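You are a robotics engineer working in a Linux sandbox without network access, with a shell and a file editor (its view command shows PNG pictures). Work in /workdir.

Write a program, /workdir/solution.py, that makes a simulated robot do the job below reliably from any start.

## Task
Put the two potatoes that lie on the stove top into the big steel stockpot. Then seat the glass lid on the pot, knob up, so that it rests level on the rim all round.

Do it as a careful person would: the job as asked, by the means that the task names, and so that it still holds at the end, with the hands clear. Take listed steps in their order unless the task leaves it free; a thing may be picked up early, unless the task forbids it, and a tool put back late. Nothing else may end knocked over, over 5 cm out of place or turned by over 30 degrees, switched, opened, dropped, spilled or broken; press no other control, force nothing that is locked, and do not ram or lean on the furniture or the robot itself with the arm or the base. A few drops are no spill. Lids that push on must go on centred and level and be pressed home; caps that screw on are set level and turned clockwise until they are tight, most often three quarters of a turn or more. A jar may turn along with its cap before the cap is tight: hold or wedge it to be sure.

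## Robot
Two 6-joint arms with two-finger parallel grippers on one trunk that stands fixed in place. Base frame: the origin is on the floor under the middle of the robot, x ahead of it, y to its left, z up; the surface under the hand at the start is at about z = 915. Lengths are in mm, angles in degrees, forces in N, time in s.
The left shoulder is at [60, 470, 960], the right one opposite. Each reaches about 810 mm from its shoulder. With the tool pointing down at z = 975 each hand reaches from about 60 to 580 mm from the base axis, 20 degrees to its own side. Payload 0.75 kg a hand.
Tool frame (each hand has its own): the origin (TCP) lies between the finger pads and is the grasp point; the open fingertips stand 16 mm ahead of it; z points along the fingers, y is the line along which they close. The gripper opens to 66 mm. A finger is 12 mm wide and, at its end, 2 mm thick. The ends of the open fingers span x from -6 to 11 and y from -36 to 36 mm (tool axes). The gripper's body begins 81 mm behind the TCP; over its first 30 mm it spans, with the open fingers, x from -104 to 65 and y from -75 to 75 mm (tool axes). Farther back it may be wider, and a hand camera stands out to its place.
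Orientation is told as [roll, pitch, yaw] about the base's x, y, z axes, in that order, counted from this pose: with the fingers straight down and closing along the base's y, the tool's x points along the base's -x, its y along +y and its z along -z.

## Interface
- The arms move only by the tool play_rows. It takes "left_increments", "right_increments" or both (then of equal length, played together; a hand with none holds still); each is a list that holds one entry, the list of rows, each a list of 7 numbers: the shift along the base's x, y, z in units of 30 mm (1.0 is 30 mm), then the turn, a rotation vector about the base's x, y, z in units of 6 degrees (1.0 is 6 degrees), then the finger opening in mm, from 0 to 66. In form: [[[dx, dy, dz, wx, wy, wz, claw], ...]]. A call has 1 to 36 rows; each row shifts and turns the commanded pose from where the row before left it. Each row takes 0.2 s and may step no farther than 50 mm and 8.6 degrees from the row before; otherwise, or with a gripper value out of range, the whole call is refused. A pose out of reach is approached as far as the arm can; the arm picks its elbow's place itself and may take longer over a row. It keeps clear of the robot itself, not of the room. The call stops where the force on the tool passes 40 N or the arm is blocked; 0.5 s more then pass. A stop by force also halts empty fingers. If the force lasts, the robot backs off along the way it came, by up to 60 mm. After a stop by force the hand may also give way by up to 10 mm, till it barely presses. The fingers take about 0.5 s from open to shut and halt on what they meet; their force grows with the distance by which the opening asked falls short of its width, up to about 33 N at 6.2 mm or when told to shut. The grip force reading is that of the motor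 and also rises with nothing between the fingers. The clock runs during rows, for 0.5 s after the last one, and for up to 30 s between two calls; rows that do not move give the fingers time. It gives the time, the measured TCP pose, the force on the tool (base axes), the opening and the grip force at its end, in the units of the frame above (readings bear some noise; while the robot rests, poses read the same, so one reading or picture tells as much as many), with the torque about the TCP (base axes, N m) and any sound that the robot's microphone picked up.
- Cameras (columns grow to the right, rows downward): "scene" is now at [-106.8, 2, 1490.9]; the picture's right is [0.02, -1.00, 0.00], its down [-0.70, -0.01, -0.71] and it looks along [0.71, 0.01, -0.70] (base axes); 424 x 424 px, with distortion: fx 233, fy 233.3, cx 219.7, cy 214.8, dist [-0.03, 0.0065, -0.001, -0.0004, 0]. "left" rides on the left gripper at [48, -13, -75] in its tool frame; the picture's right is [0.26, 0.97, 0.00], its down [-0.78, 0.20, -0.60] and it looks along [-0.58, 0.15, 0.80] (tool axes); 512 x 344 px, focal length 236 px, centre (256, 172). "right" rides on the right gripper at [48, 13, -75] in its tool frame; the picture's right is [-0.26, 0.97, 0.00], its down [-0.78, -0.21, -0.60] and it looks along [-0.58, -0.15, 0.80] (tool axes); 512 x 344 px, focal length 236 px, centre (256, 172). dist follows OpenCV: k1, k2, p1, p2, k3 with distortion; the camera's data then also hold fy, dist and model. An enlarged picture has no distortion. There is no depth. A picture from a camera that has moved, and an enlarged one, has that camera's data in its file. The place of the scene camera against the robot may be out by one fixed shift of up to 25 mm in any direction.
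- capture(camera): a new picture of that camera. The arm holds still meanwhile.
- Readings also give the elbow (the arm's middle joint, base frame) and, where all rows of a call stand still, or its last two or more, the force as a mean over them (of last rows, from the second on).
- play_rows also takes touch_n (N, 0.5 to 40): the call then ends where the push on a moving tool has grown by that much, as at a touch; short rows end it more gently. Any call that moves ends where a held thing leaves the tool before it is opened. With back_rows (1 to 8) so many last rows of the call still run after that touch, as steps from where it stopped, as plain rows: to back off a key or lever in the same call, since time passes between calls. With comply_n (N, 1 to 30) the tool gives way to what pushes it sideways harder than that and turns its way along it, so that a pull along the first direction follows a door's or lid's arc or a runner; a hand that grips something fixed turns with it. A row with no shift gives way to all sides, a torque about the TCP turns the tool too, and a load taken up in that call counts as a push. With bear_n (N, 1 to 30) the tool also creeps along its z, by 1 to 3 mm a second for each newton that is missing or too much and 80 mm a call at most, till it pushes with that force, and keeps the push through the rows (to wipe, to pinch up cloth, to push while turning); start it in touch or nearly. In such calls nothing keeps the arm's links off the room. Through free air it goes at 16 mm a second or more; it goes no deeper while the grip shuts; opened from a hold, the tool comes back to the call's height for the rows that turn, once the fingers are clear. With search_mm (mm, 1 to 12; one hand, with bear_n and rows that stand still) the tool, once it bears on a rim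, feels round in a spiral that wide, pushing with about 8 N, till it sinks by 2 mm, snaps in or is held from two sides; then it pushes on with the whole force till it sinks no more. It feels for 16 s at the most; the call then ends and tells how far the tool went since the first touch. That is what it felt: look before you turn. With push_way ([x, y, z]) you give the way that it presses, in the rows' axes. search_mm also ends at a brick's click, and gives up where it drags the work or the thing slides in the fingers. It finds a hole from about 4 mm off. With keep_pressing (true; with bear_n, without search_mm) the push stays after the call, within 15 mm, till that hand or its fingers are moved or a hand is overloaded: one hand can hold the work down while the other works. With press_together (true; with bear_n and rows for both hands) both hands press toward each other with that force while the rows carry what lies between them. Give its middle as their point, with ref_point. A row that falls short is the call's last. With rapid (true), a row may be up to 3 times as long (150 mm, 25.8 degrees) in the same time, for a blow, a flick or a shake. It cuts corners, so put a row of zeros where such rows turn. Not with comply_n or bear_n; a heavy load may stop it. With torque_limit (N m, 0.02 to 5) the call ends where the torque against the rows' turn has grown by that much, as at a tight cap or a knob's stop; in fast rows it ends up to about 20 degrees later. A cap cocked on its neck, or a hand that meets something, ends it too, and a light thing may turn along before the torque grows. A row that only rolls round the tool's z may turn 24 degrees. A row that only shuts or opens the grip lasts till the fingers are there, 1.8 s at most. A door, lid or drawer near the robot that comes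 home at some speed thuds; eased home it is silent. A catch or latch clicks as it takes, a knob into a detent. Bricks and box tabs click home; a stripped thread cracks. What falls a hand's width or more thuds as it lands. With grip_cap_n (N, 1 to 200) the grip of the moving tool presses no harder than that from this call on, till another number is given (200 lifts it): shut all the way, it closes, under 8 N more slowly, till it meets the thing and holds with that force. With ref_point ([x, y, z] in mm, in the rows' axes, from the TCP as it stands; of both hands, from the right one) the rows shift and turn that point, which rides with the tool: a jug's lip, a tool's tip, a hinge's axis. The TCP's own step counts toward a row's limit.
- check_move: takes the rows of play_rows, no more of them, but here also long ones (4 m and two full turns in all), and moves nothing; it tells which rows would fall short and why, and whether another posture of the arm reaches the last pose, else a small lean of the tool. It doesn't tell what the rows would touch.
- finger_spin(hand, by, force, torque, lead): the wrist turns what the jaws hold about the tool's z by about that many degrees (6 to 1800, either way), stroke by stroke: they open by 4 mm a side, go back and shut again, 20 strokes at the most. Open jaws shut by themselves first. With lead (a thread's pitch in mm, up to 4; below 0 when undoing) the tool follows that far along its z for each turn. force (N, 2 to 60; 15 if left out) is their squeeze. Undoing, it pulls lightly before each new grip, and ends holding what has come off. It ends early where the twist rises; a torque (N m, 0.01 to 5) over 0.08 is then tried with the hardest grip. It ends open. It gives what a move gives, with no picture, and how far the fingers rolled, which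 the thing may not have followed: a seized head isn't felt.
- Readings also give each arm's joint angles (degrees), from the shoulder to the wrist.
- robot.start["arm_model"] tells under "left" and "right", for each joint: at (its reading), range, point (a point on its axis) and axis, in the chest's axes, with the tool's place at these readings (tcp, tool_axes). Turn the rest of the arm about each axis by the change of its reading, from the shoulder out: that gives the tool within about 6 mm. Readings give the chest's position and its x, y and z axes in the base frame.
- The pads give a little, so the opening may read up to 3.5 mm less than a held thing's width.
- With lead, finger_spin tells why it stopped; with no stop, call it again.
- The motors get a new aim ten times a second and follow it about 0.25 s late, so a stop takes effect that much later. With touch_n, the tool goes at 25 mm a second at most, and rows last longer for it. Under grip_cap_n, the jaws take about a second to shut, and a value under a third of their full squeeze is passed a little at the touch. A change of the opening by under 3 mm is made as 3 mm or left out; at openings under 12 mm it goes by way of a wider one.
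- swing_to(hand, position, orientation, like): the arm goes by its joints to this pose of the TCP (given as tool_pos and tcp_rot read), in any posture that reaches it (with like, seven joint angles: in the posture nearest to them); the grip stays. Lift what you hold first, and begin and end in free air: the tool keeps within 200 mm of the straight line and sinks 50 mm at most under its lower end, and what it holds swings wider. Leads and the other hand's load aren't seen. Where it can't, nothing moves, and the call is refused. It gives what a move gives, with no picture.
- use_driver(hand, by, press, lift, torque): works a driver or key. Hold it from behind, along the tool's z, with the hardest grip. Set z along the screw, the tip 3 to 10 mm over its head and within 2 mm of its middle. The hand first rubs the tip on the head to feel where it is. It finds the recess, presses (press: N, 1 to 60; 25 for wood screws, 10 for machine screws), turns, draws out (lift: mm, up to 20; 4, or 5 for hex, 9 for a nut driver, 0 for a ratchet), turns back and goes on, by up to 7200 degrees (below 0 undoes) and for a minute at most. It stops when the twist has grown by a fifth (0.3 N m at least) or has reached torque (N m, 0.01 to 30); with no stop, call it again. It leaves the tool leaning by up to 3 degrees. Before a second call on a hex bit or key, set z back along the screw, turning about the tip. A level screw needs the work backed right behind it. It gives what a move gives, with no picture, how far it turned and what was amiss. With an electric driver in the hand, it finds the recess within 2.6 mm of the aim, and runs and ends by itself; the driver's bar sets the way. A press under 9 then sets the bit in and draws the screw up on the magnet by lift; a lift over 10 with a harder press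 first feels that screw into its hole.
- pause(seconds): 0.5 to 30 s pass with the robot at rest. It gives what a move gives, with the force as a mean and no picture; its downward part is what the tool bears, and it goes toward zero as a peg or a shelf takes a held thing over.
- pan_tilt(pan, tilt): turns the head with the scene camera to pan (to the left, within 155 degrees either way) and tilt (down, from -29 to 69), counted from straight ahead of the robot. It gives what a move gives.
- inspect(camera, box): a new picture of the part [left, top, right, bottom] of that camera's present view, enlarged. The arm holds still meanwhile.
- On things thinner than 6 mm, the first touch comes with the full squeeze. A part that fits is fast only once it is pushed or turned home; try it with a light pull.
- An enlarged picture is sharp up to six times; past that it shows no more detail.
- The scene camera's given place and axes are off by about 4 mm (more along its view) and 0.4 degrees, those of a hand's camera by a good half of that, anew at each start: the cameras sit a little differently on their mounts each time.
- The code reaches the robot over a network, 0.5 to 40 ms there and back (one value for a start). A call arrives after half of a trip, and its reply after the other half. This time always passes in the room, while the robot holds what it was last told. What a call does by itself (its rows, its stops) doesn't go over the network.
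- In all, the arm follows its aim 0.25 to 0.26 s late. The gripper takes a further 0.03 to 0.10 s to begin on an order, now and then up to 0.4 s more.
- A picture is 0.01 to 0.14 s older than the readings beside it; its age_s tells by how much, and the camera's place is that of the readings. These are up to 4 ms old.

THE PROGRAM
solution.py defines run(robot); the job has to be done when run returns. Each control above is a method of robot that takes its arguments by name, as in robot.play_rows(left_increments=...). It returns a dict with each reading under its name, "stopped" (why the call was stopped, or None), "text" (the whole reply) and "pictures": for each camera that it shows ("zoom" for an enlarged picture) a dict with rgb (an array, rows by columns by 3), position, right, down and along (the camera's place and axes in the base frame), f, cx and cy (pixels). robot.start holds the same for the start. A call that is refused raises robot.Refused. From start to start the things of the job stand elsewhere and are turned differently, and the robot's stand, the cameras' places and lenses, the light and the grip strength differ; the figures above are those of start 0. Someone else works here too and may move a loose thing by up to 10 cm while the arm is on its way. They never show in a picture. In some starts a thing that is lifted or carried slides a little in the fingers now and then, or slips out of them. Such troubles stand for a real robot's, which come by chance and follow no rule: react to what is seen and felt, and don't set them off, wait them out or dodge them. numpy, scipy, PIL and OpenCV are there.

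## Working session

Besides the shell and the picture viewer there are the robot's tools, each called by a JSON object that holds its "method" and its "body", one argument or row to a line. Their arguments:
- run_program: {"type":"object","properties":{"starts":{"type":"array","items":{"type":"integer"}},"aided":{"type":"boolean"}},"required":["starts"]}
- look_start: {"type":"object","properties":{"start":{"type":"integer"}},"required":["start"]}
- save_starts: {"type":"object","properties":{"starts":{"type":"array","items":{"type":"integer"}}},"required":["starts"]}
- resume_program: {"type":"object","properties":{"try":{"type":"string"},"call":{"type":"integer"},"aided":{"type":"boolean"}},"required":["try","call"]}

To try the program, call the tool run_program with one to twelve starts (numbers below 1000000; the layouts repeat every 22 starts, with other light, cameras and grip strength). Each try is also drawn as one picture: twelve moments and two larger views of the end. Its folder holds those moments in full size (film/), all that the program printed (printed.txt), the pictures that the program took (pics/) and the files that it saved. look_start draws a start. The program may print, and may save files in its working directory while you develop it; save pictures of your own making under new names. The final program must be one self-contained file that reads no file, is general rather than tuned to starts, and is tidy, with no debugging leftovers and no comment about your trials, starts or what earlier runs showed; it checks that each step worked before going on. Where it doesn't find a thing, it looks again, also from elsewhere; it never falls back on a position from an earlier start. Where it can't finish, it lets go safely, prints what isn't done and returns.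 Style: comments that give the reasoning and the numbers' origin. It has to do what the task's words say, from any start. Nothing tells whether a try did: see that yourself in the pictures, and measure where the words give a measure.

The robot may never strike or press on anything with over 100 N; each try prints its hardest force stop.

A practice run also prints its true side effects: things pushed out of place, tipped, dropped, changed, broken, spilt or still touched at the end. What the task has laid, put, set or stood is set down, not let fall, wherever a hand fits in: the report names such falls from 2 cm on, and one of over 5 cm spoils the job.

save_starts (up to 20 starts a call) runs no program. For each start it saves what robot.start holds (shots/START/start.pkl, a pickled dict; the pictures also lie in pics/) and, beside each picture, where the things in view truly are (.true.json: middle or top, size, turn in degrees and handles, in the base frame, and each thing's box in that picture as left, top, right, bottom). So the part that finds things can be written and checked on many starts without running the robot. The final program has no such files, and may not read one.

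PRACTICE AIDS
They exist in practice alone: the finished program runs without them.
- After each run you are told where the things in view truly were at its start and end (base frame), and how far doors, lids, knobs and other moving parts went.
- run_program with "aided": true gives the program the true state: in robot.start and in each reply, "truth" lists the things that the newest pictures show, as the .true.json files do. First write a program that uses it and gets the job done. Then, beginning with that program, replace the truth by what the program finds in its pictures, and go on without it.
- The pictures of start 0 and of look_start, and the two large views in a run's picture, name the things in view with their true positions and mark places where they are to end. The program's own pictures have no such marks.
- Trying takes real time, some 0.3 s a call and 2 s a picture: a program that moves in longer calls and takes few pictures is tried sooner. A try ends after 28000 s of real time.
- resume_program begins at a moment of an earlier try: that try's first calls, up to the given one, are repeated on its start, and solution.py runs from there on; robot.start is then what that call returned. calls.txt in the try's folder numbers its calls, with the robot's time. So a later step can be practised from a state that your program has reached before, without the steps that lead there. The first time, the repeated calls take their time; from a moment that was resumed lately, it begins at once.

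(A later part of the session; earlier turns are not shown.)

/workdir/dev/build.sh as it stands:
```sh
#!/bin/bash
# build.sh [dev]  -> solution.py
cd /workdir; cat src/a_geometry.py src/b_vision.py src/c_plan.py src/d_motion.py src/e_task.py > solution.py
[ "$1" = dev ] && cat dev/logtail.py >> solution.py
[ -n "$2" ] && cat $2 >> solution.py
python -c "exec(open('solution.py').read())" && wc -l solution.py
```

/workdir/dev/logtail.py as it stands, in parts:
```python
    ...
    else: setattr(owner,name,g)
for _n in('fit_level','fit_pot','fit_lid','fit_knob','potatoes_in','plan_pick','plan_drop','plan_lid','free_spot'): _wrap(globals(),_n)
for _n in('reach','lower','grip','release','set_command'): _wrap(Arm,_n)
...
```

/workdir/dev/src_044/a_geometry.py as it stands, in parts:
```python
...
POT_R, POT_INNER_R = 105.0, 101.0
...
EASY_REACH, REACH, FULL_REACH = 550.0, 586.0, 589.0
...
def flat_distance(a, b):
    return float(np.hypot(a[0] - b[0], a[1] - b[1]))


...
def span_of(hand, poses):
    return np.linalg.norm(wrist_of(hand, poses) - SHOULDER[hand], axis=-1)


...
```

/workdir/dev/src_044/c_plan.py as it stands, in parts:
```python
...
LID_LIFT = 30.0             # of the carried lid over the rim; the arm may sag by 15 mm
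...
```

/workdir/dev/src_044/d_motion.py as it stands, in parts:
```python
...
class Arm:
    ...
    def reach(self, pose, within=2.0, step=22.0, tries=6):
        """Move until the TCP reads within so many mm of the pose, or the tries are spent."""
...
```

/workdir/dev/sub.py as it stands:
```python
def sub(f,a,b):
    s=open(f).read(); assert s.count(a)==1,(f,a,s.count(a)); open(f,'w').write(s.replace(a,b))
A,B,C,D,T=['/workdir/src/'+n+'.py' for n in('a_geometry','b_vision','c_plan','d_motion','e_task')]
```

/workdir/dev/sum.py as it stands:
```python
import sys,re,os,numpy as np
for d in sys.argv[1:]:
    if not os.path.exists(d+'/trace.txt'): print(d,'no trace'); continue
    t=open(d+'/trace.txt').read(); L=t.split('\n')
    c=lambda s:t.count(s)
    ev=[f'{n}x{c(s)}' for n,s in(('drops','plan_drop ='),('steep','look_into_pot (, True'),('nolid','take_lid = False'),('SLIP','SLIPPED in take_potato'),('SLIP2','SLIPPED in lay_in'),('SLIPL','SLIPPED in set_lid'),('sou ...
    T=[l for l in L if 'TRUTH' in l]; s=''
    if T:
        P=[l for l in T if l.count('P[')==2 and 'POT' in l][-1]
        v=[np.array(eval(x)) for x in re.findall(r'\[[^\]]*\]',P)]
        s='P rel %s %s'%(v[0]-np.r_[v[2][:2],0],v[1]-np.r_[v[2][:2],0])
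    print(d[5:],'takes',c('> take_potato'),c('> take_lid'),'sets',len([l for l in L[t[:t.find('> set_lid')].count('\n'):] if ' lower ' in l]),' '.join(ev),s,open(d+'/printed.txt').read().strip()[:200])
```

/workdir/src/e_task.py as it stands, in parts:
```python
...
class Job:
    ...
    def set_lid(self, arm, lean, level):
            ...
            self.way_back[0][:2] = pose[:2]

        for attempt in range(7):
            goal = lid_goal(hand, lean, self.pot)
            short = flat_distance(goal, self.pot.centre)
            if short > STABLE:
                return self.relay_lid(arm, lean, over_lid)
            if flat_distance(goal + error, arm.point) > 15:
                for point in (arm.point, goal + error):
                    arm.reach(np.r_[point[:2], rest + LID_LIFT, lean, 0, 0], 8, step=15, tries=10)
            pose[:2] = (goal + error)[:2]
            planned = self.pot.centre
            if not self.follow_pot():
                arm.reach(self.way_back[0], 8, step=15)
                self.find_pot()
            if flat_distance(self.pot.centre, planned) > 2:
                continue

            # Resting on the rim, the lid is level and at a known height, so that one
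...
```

{"method": "run_program", "body": {
  "starts": [7105,7104,4009,7113,7114,7115],
  "aided": true
}}

```text
start 7105: the program ran to its end; ended at 156 s after 130 calls; force stops 0; side effects: none; picture: runs/047_start7105/film.png
truly, at the start (base frame, mm): potato middle [573.0, -104.0, 936.0], turned 85.0 degrees; stockpot middle [416.0, -30.0, 978.0], turned 90.0 degrees; potato middle [464.0, -266.0, 939.0], turned 132.0 degrees; stockpot lid middle [397.0, 242.0, 940.0], turned -178.0 degrees; oven mitt middle [530.0, -465.0, 943.0]; vent fan button middle [587.0, -315.0, 1432.0], slid to -0.0 (shut 0.0, open 3.0); utensil unit top drawer middle [550.0, 579.0, 805.0], slid to 0.0 (shut 0.0, open 400.0)
truly, at the end (base frame, mm): stockpot middle [416.0, -30.0, 978.0], turned 90.0 degrees; stockpot lid middle [414.0, -29.0, 1065.0], turned 167.0 degrees; oven mitt middle [530.0, -465.0, 943.0]; vent fan button middle [587.0, -315.0, 1432.0], slid to -0.0 (shut 0.0, open 3.0)
truly, parts that move: vent fan button slides from 0 (shut) to 3 (open) mm: -0 at the start, -0 to -0 on the way, -0 at the end; utensil unit top drawer slides from 0 (shut) to 400 (open) mm: 0 at the start, 0 to 0 on the way, 0 at the end; cooktop light button slides from 0 (shut) to 3 (open) mm: -0 at the start, -0 to -0 on the way, -0 at the end; front right burner knob turns from 0 (shut) to 270 (open) degrees: 0 at the start, 0 to 0 on the way, 0 at the end; microwave stop button slides from 0 (shut) to 3 (open) mm: -0 at the start, -0 to -0 on the way, -0 at the end; microwave start button slides from 0 (shut) to 3 (open) mm: -0 at the start, -0 to -0 on the way, -0 at the end; back right burner knob turns from 0 (shut) to 270 (open) degrees: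 0 at the start, 0 to 0 on the way, 0 at the end; oven knob turns from 0 (shut) to 300 (open) degrees: 0 at the start, 0 to 0 on the way, 0 at the end

start 7104: the program ran to its end; ended at 191 s after 193 calls; force stops 0; side effects: none; picture: runs/047_start7104/film.png
truly, at the start (base frame, mm): potato middle [547.0, -339.0, 936.0], turned 149.0 degrees; stockpot middle [367.0, -80.0, 978.0], turned 90.0 degrees; potato middle [345.0, -346.0, 939.0], turned 3.0 degrees; stockpot lid middle [393.0, 219.0, 940.0], turned 164.0 degrees; cooktop light button middle [537.0, -303.0, 1432.0], slid to -0.0 (shut 0.0, open 3.0); vent fan button middle [537.0, -365.0, 1432.0], slid to -0.0 (shut 0.0, open 3.0); microwave start button middle [537.0, -303.0, 1497.0], slid to -0.0 (shut 0.0, open 3.0); microwave stop button middle [537.0, -365.0, 1497.0], slid to -0.0 (shut 0.0, open 3.0); utensil unit top drawer middle [500.0, 529.0, 805.0], slid to 0.0 (shut 0.0, open 400.0); oven mitt middle [480.0, -515.0, 943.0]
truly, at the end (base frame, mm): stockpot middle [360.0, -73.0, 978.0], turned 90.0 degrees; stockpot lid middle [358.0, -73.0, 1065.0], turned 140.0 degrees; oven mitt middle [480.0, -515.0, 943.0]; vent fan button middle [537.0, -365.0, 1432.0], slid to -0.0 (shut 0.0, open 3.0); cooktop light button middle [537.0, -303.0, 1432.0], slid to -0.0 (shut 0.0, open 3.0); microwave stop button middle [537.0, -365.0, 1497.0], slid to -0.0 (shut 0.0, open 3.0); microwave start button middle [537.0, -303.0, 1497.0], slid to -0.0 (shut 0.0, open 3.0); utensil unit top drawer middle [500.0, 529.0, 805.0], slid to 0.0 (shut 0.0, open 400.0)
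truly, parts that move: cooktop light button slides from 0 (shut) to 3 (open) mm: -0 at the start, -0 to -0 on the way, -0 at the end; vent fan button slides from 0 (shut) to 3 (open) mm: -0 at the start, -0 to -0 on the way, -0 at the end; microwave start button slides from 0 (shut) to 3 (open) mm: -0 at the start, -0 to -0 on the way, -0 at the end; microwave stop button slides from 0 (shut) to 3 (open) mm: -0 at the start, -0 to -0 on the way, -0 at the end; utensil unit top drawer slides from 0 (shut) to 400 (open) mm: 0 at the start, 0 to 0 on the way, 0 at the end; oven knob turns from 0 (shut) to 300 (open) degrees: 0 at the start, 0 to 0 on the way, 0 at the end; back right burner knob turns from 0 (shut) to 270 (open) degrees: 0 at the start, 0 to 0 on the way, 0 at the end; oven door turns from 0 (shut) to 88 (open) degrees: -0 at the start, -0 to -0 on the way, -0 at the end

start 4009: the program ran to its end; ended at 205 s after 184 calls; force stops 3, the hardest at 40 N; side effects: none; picture: runs/047_start4009/film.png
truly, at the start (base frame, mm): potato middle [485.0, -324.0, 936.0], turned -88.0 degrees; stockpot middle [491.0, -122.0, 978.0], turned 1.0 degrees; potato middle [331.0, -353.0, 939.0], turned 116.0 degrees; stockpot lid middle [400.0, 210.0, 940.0], turned 76.0 degrees; cooktop light button middle [537.0, -303.0, 1432.0], slid to -0.0 (shut 0.0, open 3.0); vent fan button middle [537.0, -365.0, 1432.0], slid to -0.0 (shut 0.0, open 3.0); oven mitt middle [480.0, -515.0, 943.0]; utensil unit top drawer middle [500.0, 529.0, 805.0], slid to 0.0 (shut 0.0, open 400.0)
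truly, at the end (base frame, mm): stockpot middle [491.0, -122.0, 978.0], turned 1.0 degrees; stockpot lid middle [490.0, -124.0, 1065.0], turned 59.0 degrees; oven mitt middle [480.0, -515.0, 943.0]; vent fan button middle [537.0, -365.0, 1432.0], slid to -0.0 (shut 0.0, open 3.0); cooktop light button middle [537.0, -303.0, 1432.0], slid to -0.0 (shut 0.0, open 3.0)
truly, parts that move: cooktop light button slides from 0 (shut) to 3 (open) mm: -0 at the start, -0 to -0 on the way, -0 at the end; vent fan button slides from 0 (shut) to 3 (open) mm: -0 at the start, -0 to -0 on the way, -0 at the end; utensil unit top drawer slides from 0 (shut) to 400 (open) mm: 0 at the start, 0 to 0 on the way, 0 at the end; oven knob turns from 0 (shut) to 300 (open) degrees: 0 at the start, 0 to 0 on the way, 0 at the end; back right burner knob turns from 0 (shut) to 270 (open) degrees: 0 at the start, 0 to 0 on the way, 0 at the end; front right burner knob turns from 0 (shut) to 270 (open) degrees: 0 at the start, 0 to 0 on the way, 0 at the end; back left burner knob turns from 0 (shut) to 270 (open) degrees: 0 at the start, 0 to 0 on the way, 0 at the end; microwave turntable turns from 0 (shut) to 360 (open) degrees: 0 at the start, 0 to 0 on the way, 0 at the end

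start 7113: the program ran to its end; ended at 151 s after 146 calls; force stops 0; side effects: none; picture: runs/047_start7113/film.png
truly, at the start (base frame, mm): potato middle [534.0, -281.0, 936.0], turned 48.0 degrees; stockpot middle [501.0, -54.0, 978.0], turned 171.0 degrees; potato middle [413.0, -285.0, 939.0], turned 164.0 degrees; stockpot lid middle [517.0, 267.0, 940.0], turned 52.0 degrees; oven mitt middle [530.0, -465.0, 943.0]; vent fan button middle [587.0, -315.0, 1432.0], slid to -0.0 (shut 0.0, open 3.0); utensil unit top drawer middle [550.0, 579.0, 805.0], slid to 0.0 (shut 0.0, open 400.0)
truly, at the end (base frame, mm): stockpot middle [501.0, -53.0, 978.0], turned 171.0 degrees; stockpot lid middle [501.0, -52.0, 1065.0], turned 20.0 degrees; oven mitt middle [530.0, -465.0, 943.0]; vent fan button middle [587.0, -315.0, 1432.0], slid to -0.0 (shut 0.0, open 3.0); cooktop light button middle [587.0, -253.0, 1432.0], slid to -0.0 (shut 0.0, open 3.0)
truly, parts that move: vent fan button slides from 0 (shut) to 3 (open) mm: -0 at the start, -0 to -0 on the way, -0 at the end; utensil unit top drawer slides from 0 (shut) to 400 (open) mm: 0 at the start, 0 to 0 on the way, 0 at the end; cooktop light button slides from 0 (shut) to 3 (open) mm: -0 at the start, -0 to -0 on the way, -0 at the end; microwave stop button slides from 0 (shut) to 3 (open) mm: -0 at the start, -0 to -0 on the way, -0 at the end; microwave start button slides from 0 (shut) to 3 (open) mm: -0 at the start, -0 to -0 on the way, -0 at the end; oven knob turns from 0 (shut) to 300 (open) degrees: 0 at the start, 0 to 0 on the way, 0 at the end; back right burner knob turns from 0 (shut) to 270 (open) degrees: 0 at the start, 0 to 0 on the way, 0 at the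 end; back left burner knob turns from 0 (shut) to 270 (open) degrees: 0 at the start, 0 to 0 on the way, 0 at the end

start 7114: the program ran to its end; ended at 185 s after 192 calls; force stops 0; side effects: none; picture: runs/047_start7114/film.png
truly, at the start (base frame, mm): potato middle [568.0, -278.0, 936.0], turned -2.0 degrees; stockpot middle [539.0, -76.0, 978.0], turned -8.0 degrees; potato middle [393.0, -347.0, 939.0], turned -11.0 degrees; stockpot lid middle [509.0, 197.0, 940.0], turned -177.0 degrees; oven mitt middle [480.0, -515.0, 943.0]; vent fan button middle [537.0, -365.0, 1432.0], slid to -0.0 (shut 0.0, open 3.0); cooktop light button middle [537.0, -303.0, 1432.0], slid to -0.0 (shut 0.0, open 3.0); utensil unit top drawer middle [500.0, 529.0, 805.0], slid to 0.0 (shut 0.0, open 400.0); microwave stop button middle [537.0, -365.0, 1497.0], slid to -0.0 (shut 0.0, open 3.0); microwave start button middle [537.0, -303.0, 1497.0], slid to -0.0 (shut 0.0, open 3.0)
truly, at the end (base frame, mm): stockpot middle [539.0, -76.0, 978.0], turned -8.0 degrees; stockpot lid middle [539.0, -77.0, 1065.0], turned 158.0 degrees; oven mitt middle [480.0, -515.0, 943.0]; vent fan button middle [537.0, -365.0, 1432.0], slid to -0.0 (shut 0.0, open 3.0); cooktop light button middle [537.0, -303.0, 1432.0], slid to -0.0 (shut 0.0, open 3.0); microwave stop button middle [537.0, -365.0, 1497.0], slid to -0.0 (shut 0.0, open 3.0); microwave start button middle [537.0, -303.0, 1497.0], slid to -0.0 (shut 0.0, open 3.0); utensil unit top drawer middle [500.0, 529.0, 805.0], slid to 0.0 (shut 0.0, open 400.0)
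truly, parts that move: vent fan button slides from 0 (shut) to 3 (open) mm: -0 at the start, -0 to -0 on the way, -0 at the end; cooktop light button slides from 0 (shut) to 3 (open) mm: -0 at the start, -0 to -0 on the way, -0 at the end; utensil unit top drawer slides from 0 (shut) to 400 (open) mm: 0 at the start, 0 to 0 on the way, 0 at the end; microwave stop button slides from 0 (shut) to 3 (open) mm: -0 at the start, -0 to -0 on the way, -0 at the end; microwave start button slides from 0 (shut) to 3 (open) mm: -0 at the start, -0 to -0 on the way, -0 at the end; front right burner knob turns from 0 (shut) to 270 (open) degrees: 0 at the start, 0 to 0 on the way, 0 at the end; back right burner knob turns from 0 (shut) to 270 (open) degrees: 0 at the start, 0 to 0 on the way, 0 at the end; oven knob turns from 0 (shut) to 300 (open) degrees: 0 at the start, 0 to 0 on the way, 0 at the end

start 7115: the program ran to its end; ended at 186 s after 163 calls; force stops 0; side effects: none; picture: runs/047_start7115/film.png
truly, at the start (base frame, mm): potato middle [477.0, -351.0, 936.0], turned 114.0 degrees; stockpot middle [465.0, -73.0, 978.0], turned -179.0 degrees; potato middle [328.0, -283.0, 939.0], turned -166.0 degrees; stockpot lid middle [412.0, 224.0, 940.0], turned 171.0 degrees; oven mitt middle [480.0, -515.0, 943.0]; vent fan button middle [537.0, -365.0, 1432.0], slid to -0.0 (shut 0.0, open 3.0); cooktop light button middle [537.0, -303.0, 1432.0], slid to -0.0 (shut 0.0, open 3.0); utensil unit top drawer middle [500.0, 529.0, 805.0], slid to 0.0 (shut 0.0, open 400.0); microwave stop button middle [537.0, -365.0, 1497.0], slid to -0.0 (shut 0.0, open 3.0); microwave start button middle [537.0, -303.0, 1497.0], slid to -0.0 (shut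 0.0, open 3.0)
truly, at the end (base frame, mm): stockpot middle [465.0, -73.0, 978.0], turned -179.0 degrees; stockpot lid middle [465.0, -72.0, 1065.0], turned 147.0 degrees; oven mitt middle [480.0, -515.0, 943.0]; vent fan button middle [537.0, -365.0, 1432.0], slid to -0.0 (shut 0.0, open 3.0); cooktop light button middle [537.0, -303.0, 1432.0], slid to -0.0 (shut 0.0, open 3.0); microwave stop button middle [537.0, -365.0, 1497.0], slid to -0.0 (shut 0.0, open 3.0); microwave start button middle [537.0, -303.0, 1497.0], slid to -0.0 (shut 0.0, open 3.0)
truly, parts that move: vent fan button slides from 0 (shut) to 3 (open) mm: -0 at the start, -0 to -0 on the way, -0 at the end; cooktop light button slides from 0 (shut) to 3 (open) mm: -0 at the start, -0 to -0 on the way, -0 at the end; utensil unit top drawer slides from 0 (shut) to 400 (open) mm: 0 at the start, 0 to 0 on the way, 0 at the end; microwave stop button slides from 0 (shut) to 3 (open) mm: -0 at the start, -0 to -0 on the way, -0 at the end; microwave start button slides from 0 (shut) to 3 (open) mm: -0 at the start, -0 to -0 on the way, -0 at the end; oven door turns from 0 (shut) to 88 (open) degrees: -0 at the start, -0 to -0 on the way, -0 at the end; oven knob turns from 0 (shut) to 300 (open) degrees: 0 at the start, 0 to 0 on the way, 0 at the end; back right burner knob turns from 0 (shut) to 270 (open) degrees: 0 at the start, 0 to 0 on the way, 0 at the end
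```

```bash
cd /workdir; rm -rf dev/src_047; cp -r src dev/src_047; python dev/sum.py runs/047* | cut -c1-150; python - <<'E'
import glob
for f in sorted(glob.glob('runs/047*/trace.txt')):
    L=open(f).read().split('\n')
    for i,l in enumerate(L):
        if 'take_lid = True' in l: print(f[14:18],' | '.join(x[12:].strip() for x in L[i-2:i]))
    print('   potato aligns',sum('align' in l for l in L[:[k for k,l in enumerate(L) if 'find_lid' in l][0]]))
E
sed -n '/> find_lid/,$p' runs/047_start7104/trace.txt | grep "TRUTH\|> \|lower\|SLIP\|stopped" | cut -c1-130 | tail -32
```

```text
047_start4009 takes 2 4 sets 2 dropsx2 nolidx1 SLIPLx1 stopx4 P rel [ 54 -17 944] [ 15  50 941] 
047_start7104 takes 2 2 sets 6 dropsx2 P rel [ 53  -3 944] [-13  50 941] 
047_start7105 takes 2 2 sets 1 dropsx2 nolidx1 P rel [ 62  -3 945] [  6  44 940] 
047_start7113 takes 2 2 sets 2 dropsx2 P rel [ 58   6 945] [ 12  57 942] 
047_start7114 takes 2 2 sets 5 dropsx2 P rel [  3  61 944] [ 55  11 941] 
047_start7115 takes 2 2 sets 2 dropsx2 P rel [ 60  -8 945] [ 10  54 941] 
4009 fit_level = ([401.6 210.6 915. ], 0.57) | align (, [-3.4  1.9 49.1])= None
4009 fit_level = ([413.2 151.3 915. ], 0.59) | align (, [-0.4  1.  48.7])= None
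4009 fit_level = ([ 455.2  -50.4 1040. ], 0.60) | align (, [-0.3  0.7 47. ])= None
   potato aligns 4
7104 fit_level = ([396.7 220.1 915. ], 0.58) | align (, [-2.2  2.9 42.5])= None
7104 fit_level = ([ 366.3  -77.9 1040. ], 0.60) | align (, [ 0.1 -1.3 42.7])= None
   potato aligns 4
7105 fit_level = ([432.4 197.5 915. ], 0.57) | align (, [ 2.7 -8.5 40. ])= None
   potato aligns 3
7113 fit_level = ([517.7 266.3 915. ], 0.53) | align (, [-1.9  0.3 43.5])= None
7113 fit_level = ([ 476.7  -24.7 1040. ], 0.57) | align (, [-3.7 -2.7 52.4])= None
   potato aligns 4
7114 fit_level = ([505.2 191.  915. ], 0.52) | align (, [ 3.5 -4.4 40.5])= None
7114 fit_level = ([ 501.6  -32.3 1040. ], 0.57) | align (, [-2.5  3.7 43.3])= None
   potato aligns 4
7115 fit_level = ([412.4 227.4 915. ], 0.56) | align (, [ 1.6  0.9 38.4])= None
7115 fit_level = ([ 444.6  -34.7 1040. ], 0.59) | align (, [-8.4  1.3 46.3])= None
   potato aligns 4
 139  146.2  reach l [ 364.9  -79.4 1084.9   44.     0.     0. ] -> None off [ 0.2  0.2 -0.4] op 65.9
 142  147.7      TRUTH P[413, -76, 944] P[347, -23, 941] POT[360, -73, 978] LID[368, -79, 1065]
 142  147.7 > set_lid (, left, 44.00, 1040.00)
 142  147.7  > follow_pot ()
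 149  152.6  reach l [ 358.2  -72.9 1093.7   44.     0.     0. ] -> None off [-1.2 -2.3  0.6] op 38.4
 152  155.6  lower l [ 358.2  -72.9 1075.7   44.     0.     0. ] -> True off [0.8 2.6 9. ] op 38.4
 153  155.6      TRUTH P[413, -76, 944] P[347, -23, 941] POT[360, -73, 978] LID[361, -69, 1065]
 154  156.6  > follow_pot ()
 155  156.6       TRUTH P[413, -76, 944] P[347, -23, 941] POT[360, -73, 978] LID[359, -66, 1075]t1
 160  160.6  reach l [ 358.3  -74.3 1093.7   44.     0.     0. ] -> None off [0.4 0.3 0.2] op 38.4
 163  163.5  lower l [ 358.3  -74.3 1075.7   44.     0.     0. ] -> True off [-0.9  1.9  9. ] op 38.4
 164  163.5      TRUTH P[413, -76, 944] P[347, -23, 941] POT[360, -73, 978] LID[359, -71, 1065]
 165  164.5  > follow_pot ()
 166  164.5       TRUTH P[413, -76, 944] P[347, -23, 941] POT[360, -73, 978] LID[360, -69, 1071]t1
 167  165.3  reach l [ 358.3  -74.5 1093.7   44.     0.     0. ] -> None off [0.3 0.5 0.2] op 38.4
 170  168.4  lower l [ 358.3  -74.5 1075.7   44.     0.     0. ] -> True off [1.4 1.8 8.9] op 38.4
 171  168.4      TRUTH P[413, -76, 944] P[347, -23, 941] POT[360, -73, 978] LID[361, -71, 1065]
 172  169.3  > follow_pot ()
 173  169.3       TRUTH P[413, -76, 944] P[347, -23, 941] POT[360, -73, 978] LID[362, -71, 1074]t1
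 177  172.4  reach l [ 358.1  -74.2 1093.6   44.     0.     0. ] -> None off [ 0.4 -0.4  0.7] op 38.4
 180  175.3  lower l [ 358.1  -74.2 1075.6   44.     0.     0. ] -> True off [2.8 2.8 9. ] op 38.4
 181  175.3      TRUTH P[413, -76, 944] P[347, -23, 941] POT[360, -73, 978] LID[363, -70, 1065]
 182  176.3  > follow_pot ()
 183  176.3       TRUTH P[413, -76, 944] P[347, -23, 941] POT[360, -73, 978] LID[362, -70, 1073]
 184  177.1  reach l [ 358.1  -74.5 1093.6   44.     0.     0. ] -> None off [1.2 0.7 0.5] op 38.4
 187  180.1  lower l [ 358.1  -74.5 1075.6   44.     0.     0. ] -> True off [-1.8  0.9  9.1] op 38.4
 188  180.1      TRUTH P[413, -76, 944] P[347, -23, 941] POT[360, -73, 978] LID[358, -72, 1065]
 192  185.0  reach l [ 332.5  -31.9 1135.5   44.    -0.    -0. ] -> None off [ 1.2 -1.4  5.1] op 65.9
 193  190.3 reach l [ 250.  430. 1170.    0.    0.    0.] -> None off [ 1.1  2.  -2.5] op 65.9
 193  190.3 > find_lid ()
 194  190.3      TRUTH P[413, -76, 944] P[347, -23, 941] POT[360, -73, 978] LID[358, -73, 1065]
 195  190.3 > follow_pot ()
```

```bash
cd /workdir; cat > dev/nudges.py <<'E'
import sys,re,numpy as np
for d in sys.argv[1:]:
    L=open(d+'/trace.txt').read().split('\n'); last=None; li=0
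    for i,l in enumerate(L):
        m=re.search(r'POT(\[[^\]]*\])',l)
        if not m: continue
        p=np.array(eval(m.group(1)))
        if last is not None and np.linalg.norm(p-last)>=3:
            steps=[re.search(r'> (\w+)',x).group(1) for x in L[:i] if re.search(r'> (lay_in_pot|take_\w+|set_lid|put_back|look_into)',x)]
            print(d[5:],'line',i,p-last,steps[-2:])
        last=p; li=i
E
python dev/nudges.py runs/042* runs/045* runs/046* runs/047*; grep -n "" runs/047_start7104/trace.txt | sed -n '/take_lid = True/,/release/p' | head -24 | cut -c1-150
```

```text
047_start7104 line 248 [-7  7  0] ['take_lid', 'set_lid']
204: 111  110.8 take_lid = True
205: 111  110.8 > set_lid (, left, 46.00, 915.00)
206: 113  112.5  reach l [394.3 224.5 978.1  46.    0.    0. ] -> None off [-0.8  1.9 -0.7] op 38.4
207: 114  113.2  reach l [394.3 224.5 978.1  46.    0.    0. ] -> None off [-0.4 -0.3  1.7] op 38.4
208: 115  115.5  reach l [ 393.9  224.2 1113.1   46.     0.     0. ] -> None off [ 0.  -0.6 -2.9] op 39.7
209: 116  120.2  reach l [ 365.4  -78.9 1113.1   46.     0.     0. ] -> None off [ 1.8 -0.8 -6.1] op 39.7
210: 116  120.2  > follow_pot ()
211: 117  120.2       TRUTH P[420, -84, 944] P[354, -30, 941] POT[367, -80, 978] LID[372, -81, 1085]t11
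212: 117  120.2   fit_level = ([ 365.4  -78.9 1040. ], 0.82)
213: 117  120.2   fit_level = ([ 365.5  -79.2 1040. ], 0.33)
214: 117  120.2   fit_level = ([ 365.4  -79.2 1040. ], 0.31)
215: 117  120.2   fit_level = ([ 378.2  -79.1 1040. ], 0.30)
216: 117  120.2   fit_level = ([ 378.   -79.1 1040. ], 0.31)
217: 117  120.2   fit_level = ([ 365.8  -78.9 1040. ], 0.33)
218: 117  120.2   fit_level = ([ 365.5  -79.1 1040. ], 0.38)
219: 117  120.2   fit_level = ([ 365.5  -79.2 1040. ], 0.41)
220: 117  120.2   fit_level = ([ 365.7  -79.2 1040. ], 0.41)
221: 117  120.2   fit_level = ([ 366.   -79.1 1040. ], 0.42)
222: 117  120.2   fit_level = ([ 365.7  -78.9 1040. ], 0.46)
223: 117  120.2   fit_level = ([ 365.1  -78.9 1040. ], 0.56)
224: 117  120.2   fit_level = ([ 365.4  -78.7 1040. ], 0.64)
225: 117  120.2   fit_level = ([ 365.5  -78.7 1040. ], 0.64)
226: 117  120.2   fit_level = ([ 366.   -78.9 1040. ], 0.65)
227: 117  120.2   fit_level = ([ 365.7  -79.1 1040. ], 0.68)
```

```bash
cd /workdir; sed -i "s/^for _n in('fit_level','fit_pot',/_fl=fit_level; _fp=fit_pushed\ndef fit_pushed(*a):\n    g=globals(); keep=g['fit_level']; g['fit_level']=_fl\n    try: return _fp(*a)\n    finally: g['fit_level']=keep\nfor _n in('fit_pushed','fit_level','fit_pot',/" dev/logtail.py; python - <<'E'
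import glob,re,numpy as np
R=[]
for f in sorted(glob.glob('runs/0[124]*/trace.txt')):
    L=open(f).read().split('\n')
    for i,l in enumerate(L):
        if '> set_lid' in l:
            for x in L[i+1:i+25]:
                m=re.search(r'LID\[(\d+), (-?\d+), (\d+)\](t\d+)?',x)
                if 'SLIPPED' in x or '> find_lid' in x: break
                if m:
                    op=[y.split()[-1] for y in L[i:i+12] if ' reach ' in y and ' op ' in y][:4]
                    g=[y.split()[-1] for y in L[i-4:i] if 'grip True' in y]
                    if int(m.group(3))>1070: R.append((int((m.group(4) or 't0')[1:]),int(m.group(3)),l.split('(, ')[1][:-1],f[5:-10],g,op))
                    break
t=np.array([r[0] for r in R]); print(len(t),np.percentile(t,[50,75,90,97,100]))
for r in sorted(R)[-14:]: print(r)
z=np.array([r[1]-1065-109*np.sin(np.radians(r[0])) for r in R]); print('low edge over rim',np.percentile(z,[0,3,10,50]).round(1))
E
```

```text
247 [ 1.  1.  3.  5. 11.]
(4, 1091, 'left, 46.00, 915.00', '042_start5', ['41.1'], ['40.7', '40.7', '40.7', '40.7'])
(4, 1093, 'right, 24.00, 1040.00', '021_start4008', ['40.2'], ['40.2', '40.0', '40.0'])
(4, 1095, 'left, 62.00, 1040.00', '023_start6', ['40.0'], ['40.0', '39.2', '39.2'])
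(4, 1100, 'left, 48.00, 915.00', '041_start5017', ['41.0'], ['41.0', '41.0', '41.0', '40.9'])
(5, 1088, 'left, 48.00, 915.00', '017_start3010', ['40.7'], ['40.7', '40.7', '40.7', '40.5'])
(5, 1091, 'left, 48.00, 915.00', '015_start1009', ['40.8'], ['38.6', '38.6', '38.6', '38.6'])
(5, 1093, 'left, 52.00, 915.00', '016_start2008', ['40.0'], ['40.0', '40.0', '39.2', '38.5'])
(5, 1093, 'right, 60.00, 1040.00', '022_start6', ['39.6'], ['39.6', '37.7'])
(5, 1096, 'left, 48.00, 915.00', '045_start5042', ['40.6'], ['40.6', '40.6', '40.6', '40.6'])
(5, 1101, 'left, 46.00, 915.00', '013_start5', ['41.1'], ['41.1', '41.1', '41.1', '40.3'])
(6, 1091, 'left, 54.00, 915.00', '017_start3006', ['39.6'], ['39.6', '39.6', '39.6', '39.2'])
(9, 1089, 'right, 60.00, 1040.00', '042_start2008', ['41.1'], ['40.7', '40.0', '40.7'])
(10, 1089, 'left, 52.00, 915.00', '024_start6', ['38.8'], ['39.8', '38.9', '38.9', '38.9'])
(11, 1085, 'left, 46.00, 915.00', '047_start7104', [], ['38.4', '38.4', '39.7', '39.7'])
low edge over rim [-0.8  8.5 17.3 25. ]
```

```bash
cd /workdir; python - <<'E'
import glob,re,numpy as np
n=0
for f in sorted(glob.glob('runs/0[124]*/trace.txt')):
    if f[5:8] in('018','019','020'): continue
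    n+=1
    L=open(f).read().split('\n')
    for i,l in enumerate(L):
        if 'held thing left' in l:
            g=[x for x in L[:i] if 'grip True' in x][-1]
            tr=[x for x in L[i:] if 'TRUTH' in x][:1]
            what='LID' if float(g.split()[-1])<44 else 'P'
            pos=[re.search(r'\[[^\]]*\]',x).group(0) for x in L[i+1:i+3] if 'set_command' in x]
            print(f[5:-10],what,'grip',g.split()[-1],'after %.1fs'%(float(l.split()[1])-float(g.split()[1])),pos,re.findall(what+r'\[[^\]]*\](?:t\d+)?',tr[0]) if tr else '')
print(n,'runs')
E
```

```text
016_start2008 LID grip 39.6 after 4.7s [] ['LID[577, 277, 940]']
017_start3008 LID grip 40.5 after 2.9s [] ['LID[520, 209, 940]']
017_start3008 LID grip 39.3 after 1.7s [] ['LID[515, -6, 1065]']
017_start3008 LID grip 38.9 after 2.8s [] ['LID[533, -24, 1065]']
017_start3010 LID grip 40.7 after 5.0s [] ['LID[480, 222, 940]']
017_start3012 LID grip 39.4 after 4.7s [] ['LID[396, 219, 940]']
017_start3012 LID grip 39.8 after 4.7s [] ['LID[397, 217, 940]']
021_start4008 LID grip 37.8 after 4.5s [] ['LID[419, 168, 940]']
022_start10 P grip 47.9 after 1.9s [] ['P[598, -49, 944]', 'P[668, -316, 936]']
023_start6 LID grip 39.2 after 2.7s [] ['LID[569, 263, 940]']
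026_start5022 LID grip 41.1 after 2.6s [] ['LID[565, 263, 940]']
041_start5017 P grip 56.3 after 6.9s ['[ 556.3 -265.2 1089.4]'] ['P[714, -150, 939]', 'P[590, -261, 936]']
042_start2008 LID grip 41.1 after 2.0s ['[ 515.7   10.4 1122.3]'] ['LID[523, 7, 1065]']
042_start2008 LID grip 41.1 after 2.6s ['[ 515.7   10.4 1122.3]'] ['LID[523, 7, 1065]']
042_start5022 LID grip 40.0 after 4.8s ['[ 562.4  257.6 1074.3]'] ['LID[576, 277, 940]']
042_start6008 LID grip 38.3 after 4.9s ['[ 520.5  215.5 1078. ]'] ['LID[515, 216, 940]']
042_start6008 LID grip 38.0 after 4.8s ['[ 515.5  207.4 1100.2]'] ['LID[510, 210, 940]']
045_start5042 LID grip 41.0 after 2.8s ['[418.5 168.9 980.3]'] ['LID[421, 163, 940]']
045_start5042 LID grip 41.0 after 3.5s ['[418.5 168.9 980.3]'] ['LID[421, 163, 940]']
045_start5042 LID grip 40.6 after 6.3s ['[ 413.5  168.6 1115.4]'] ['LID[437, 187, 943]t1']
046_start7102 LID grip 38.8 after 4.6s ['[ 476.5  225.4 1064.4]'] ['LID[480, 222, 940]']
046_start7102 LID grip 38.8 after 4.6s ['[ 478.9  226.8 1086.2]'] ['LID[482, 223, 940]']
046_start7105 LID grip 38.0 after 4.2s ['[ 478.4  239.  1048.6]'] ['LID[470, 243, 940]']
047_start4009 LID grip 40.5 after 4.9s ['[ 397.8  211.6 1063.9]'] ['LID[399, 206, 940]']
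131 runs
```

```bash
cd /workdir; python - <<'E'
exec(open('dev/sub.py').read())
sub(T,'''                for point in (arm.point, goal + error):
                    arm.reach(np.r_[point[:2], rest + LID_LIFT, lean, 0, 0], 8, step=15, tries=10)
''','''                start, end = (np.r_[point[:2], rest + LID_LIFT, lean, 0, 0] for point in (arm.point, goal + error))
                # Tipped in the fingers by 10 degrees, the lid's edge hangs 20 mm low and would
                # catch the pot's wall. So it comes in from higher up, where reach allows.
                if flat_distance(start, end) > 2 * POT_R and span_of(hand, start) < EASY_REACH:
                    start[2] += 20
                for point in (start, end):
                    arm.reach(point, 8, step=15, tries=10)
''')
E
dev/build.sh dev; awk 'length>115' src/*.py
```

```text
1505 solution.py
```

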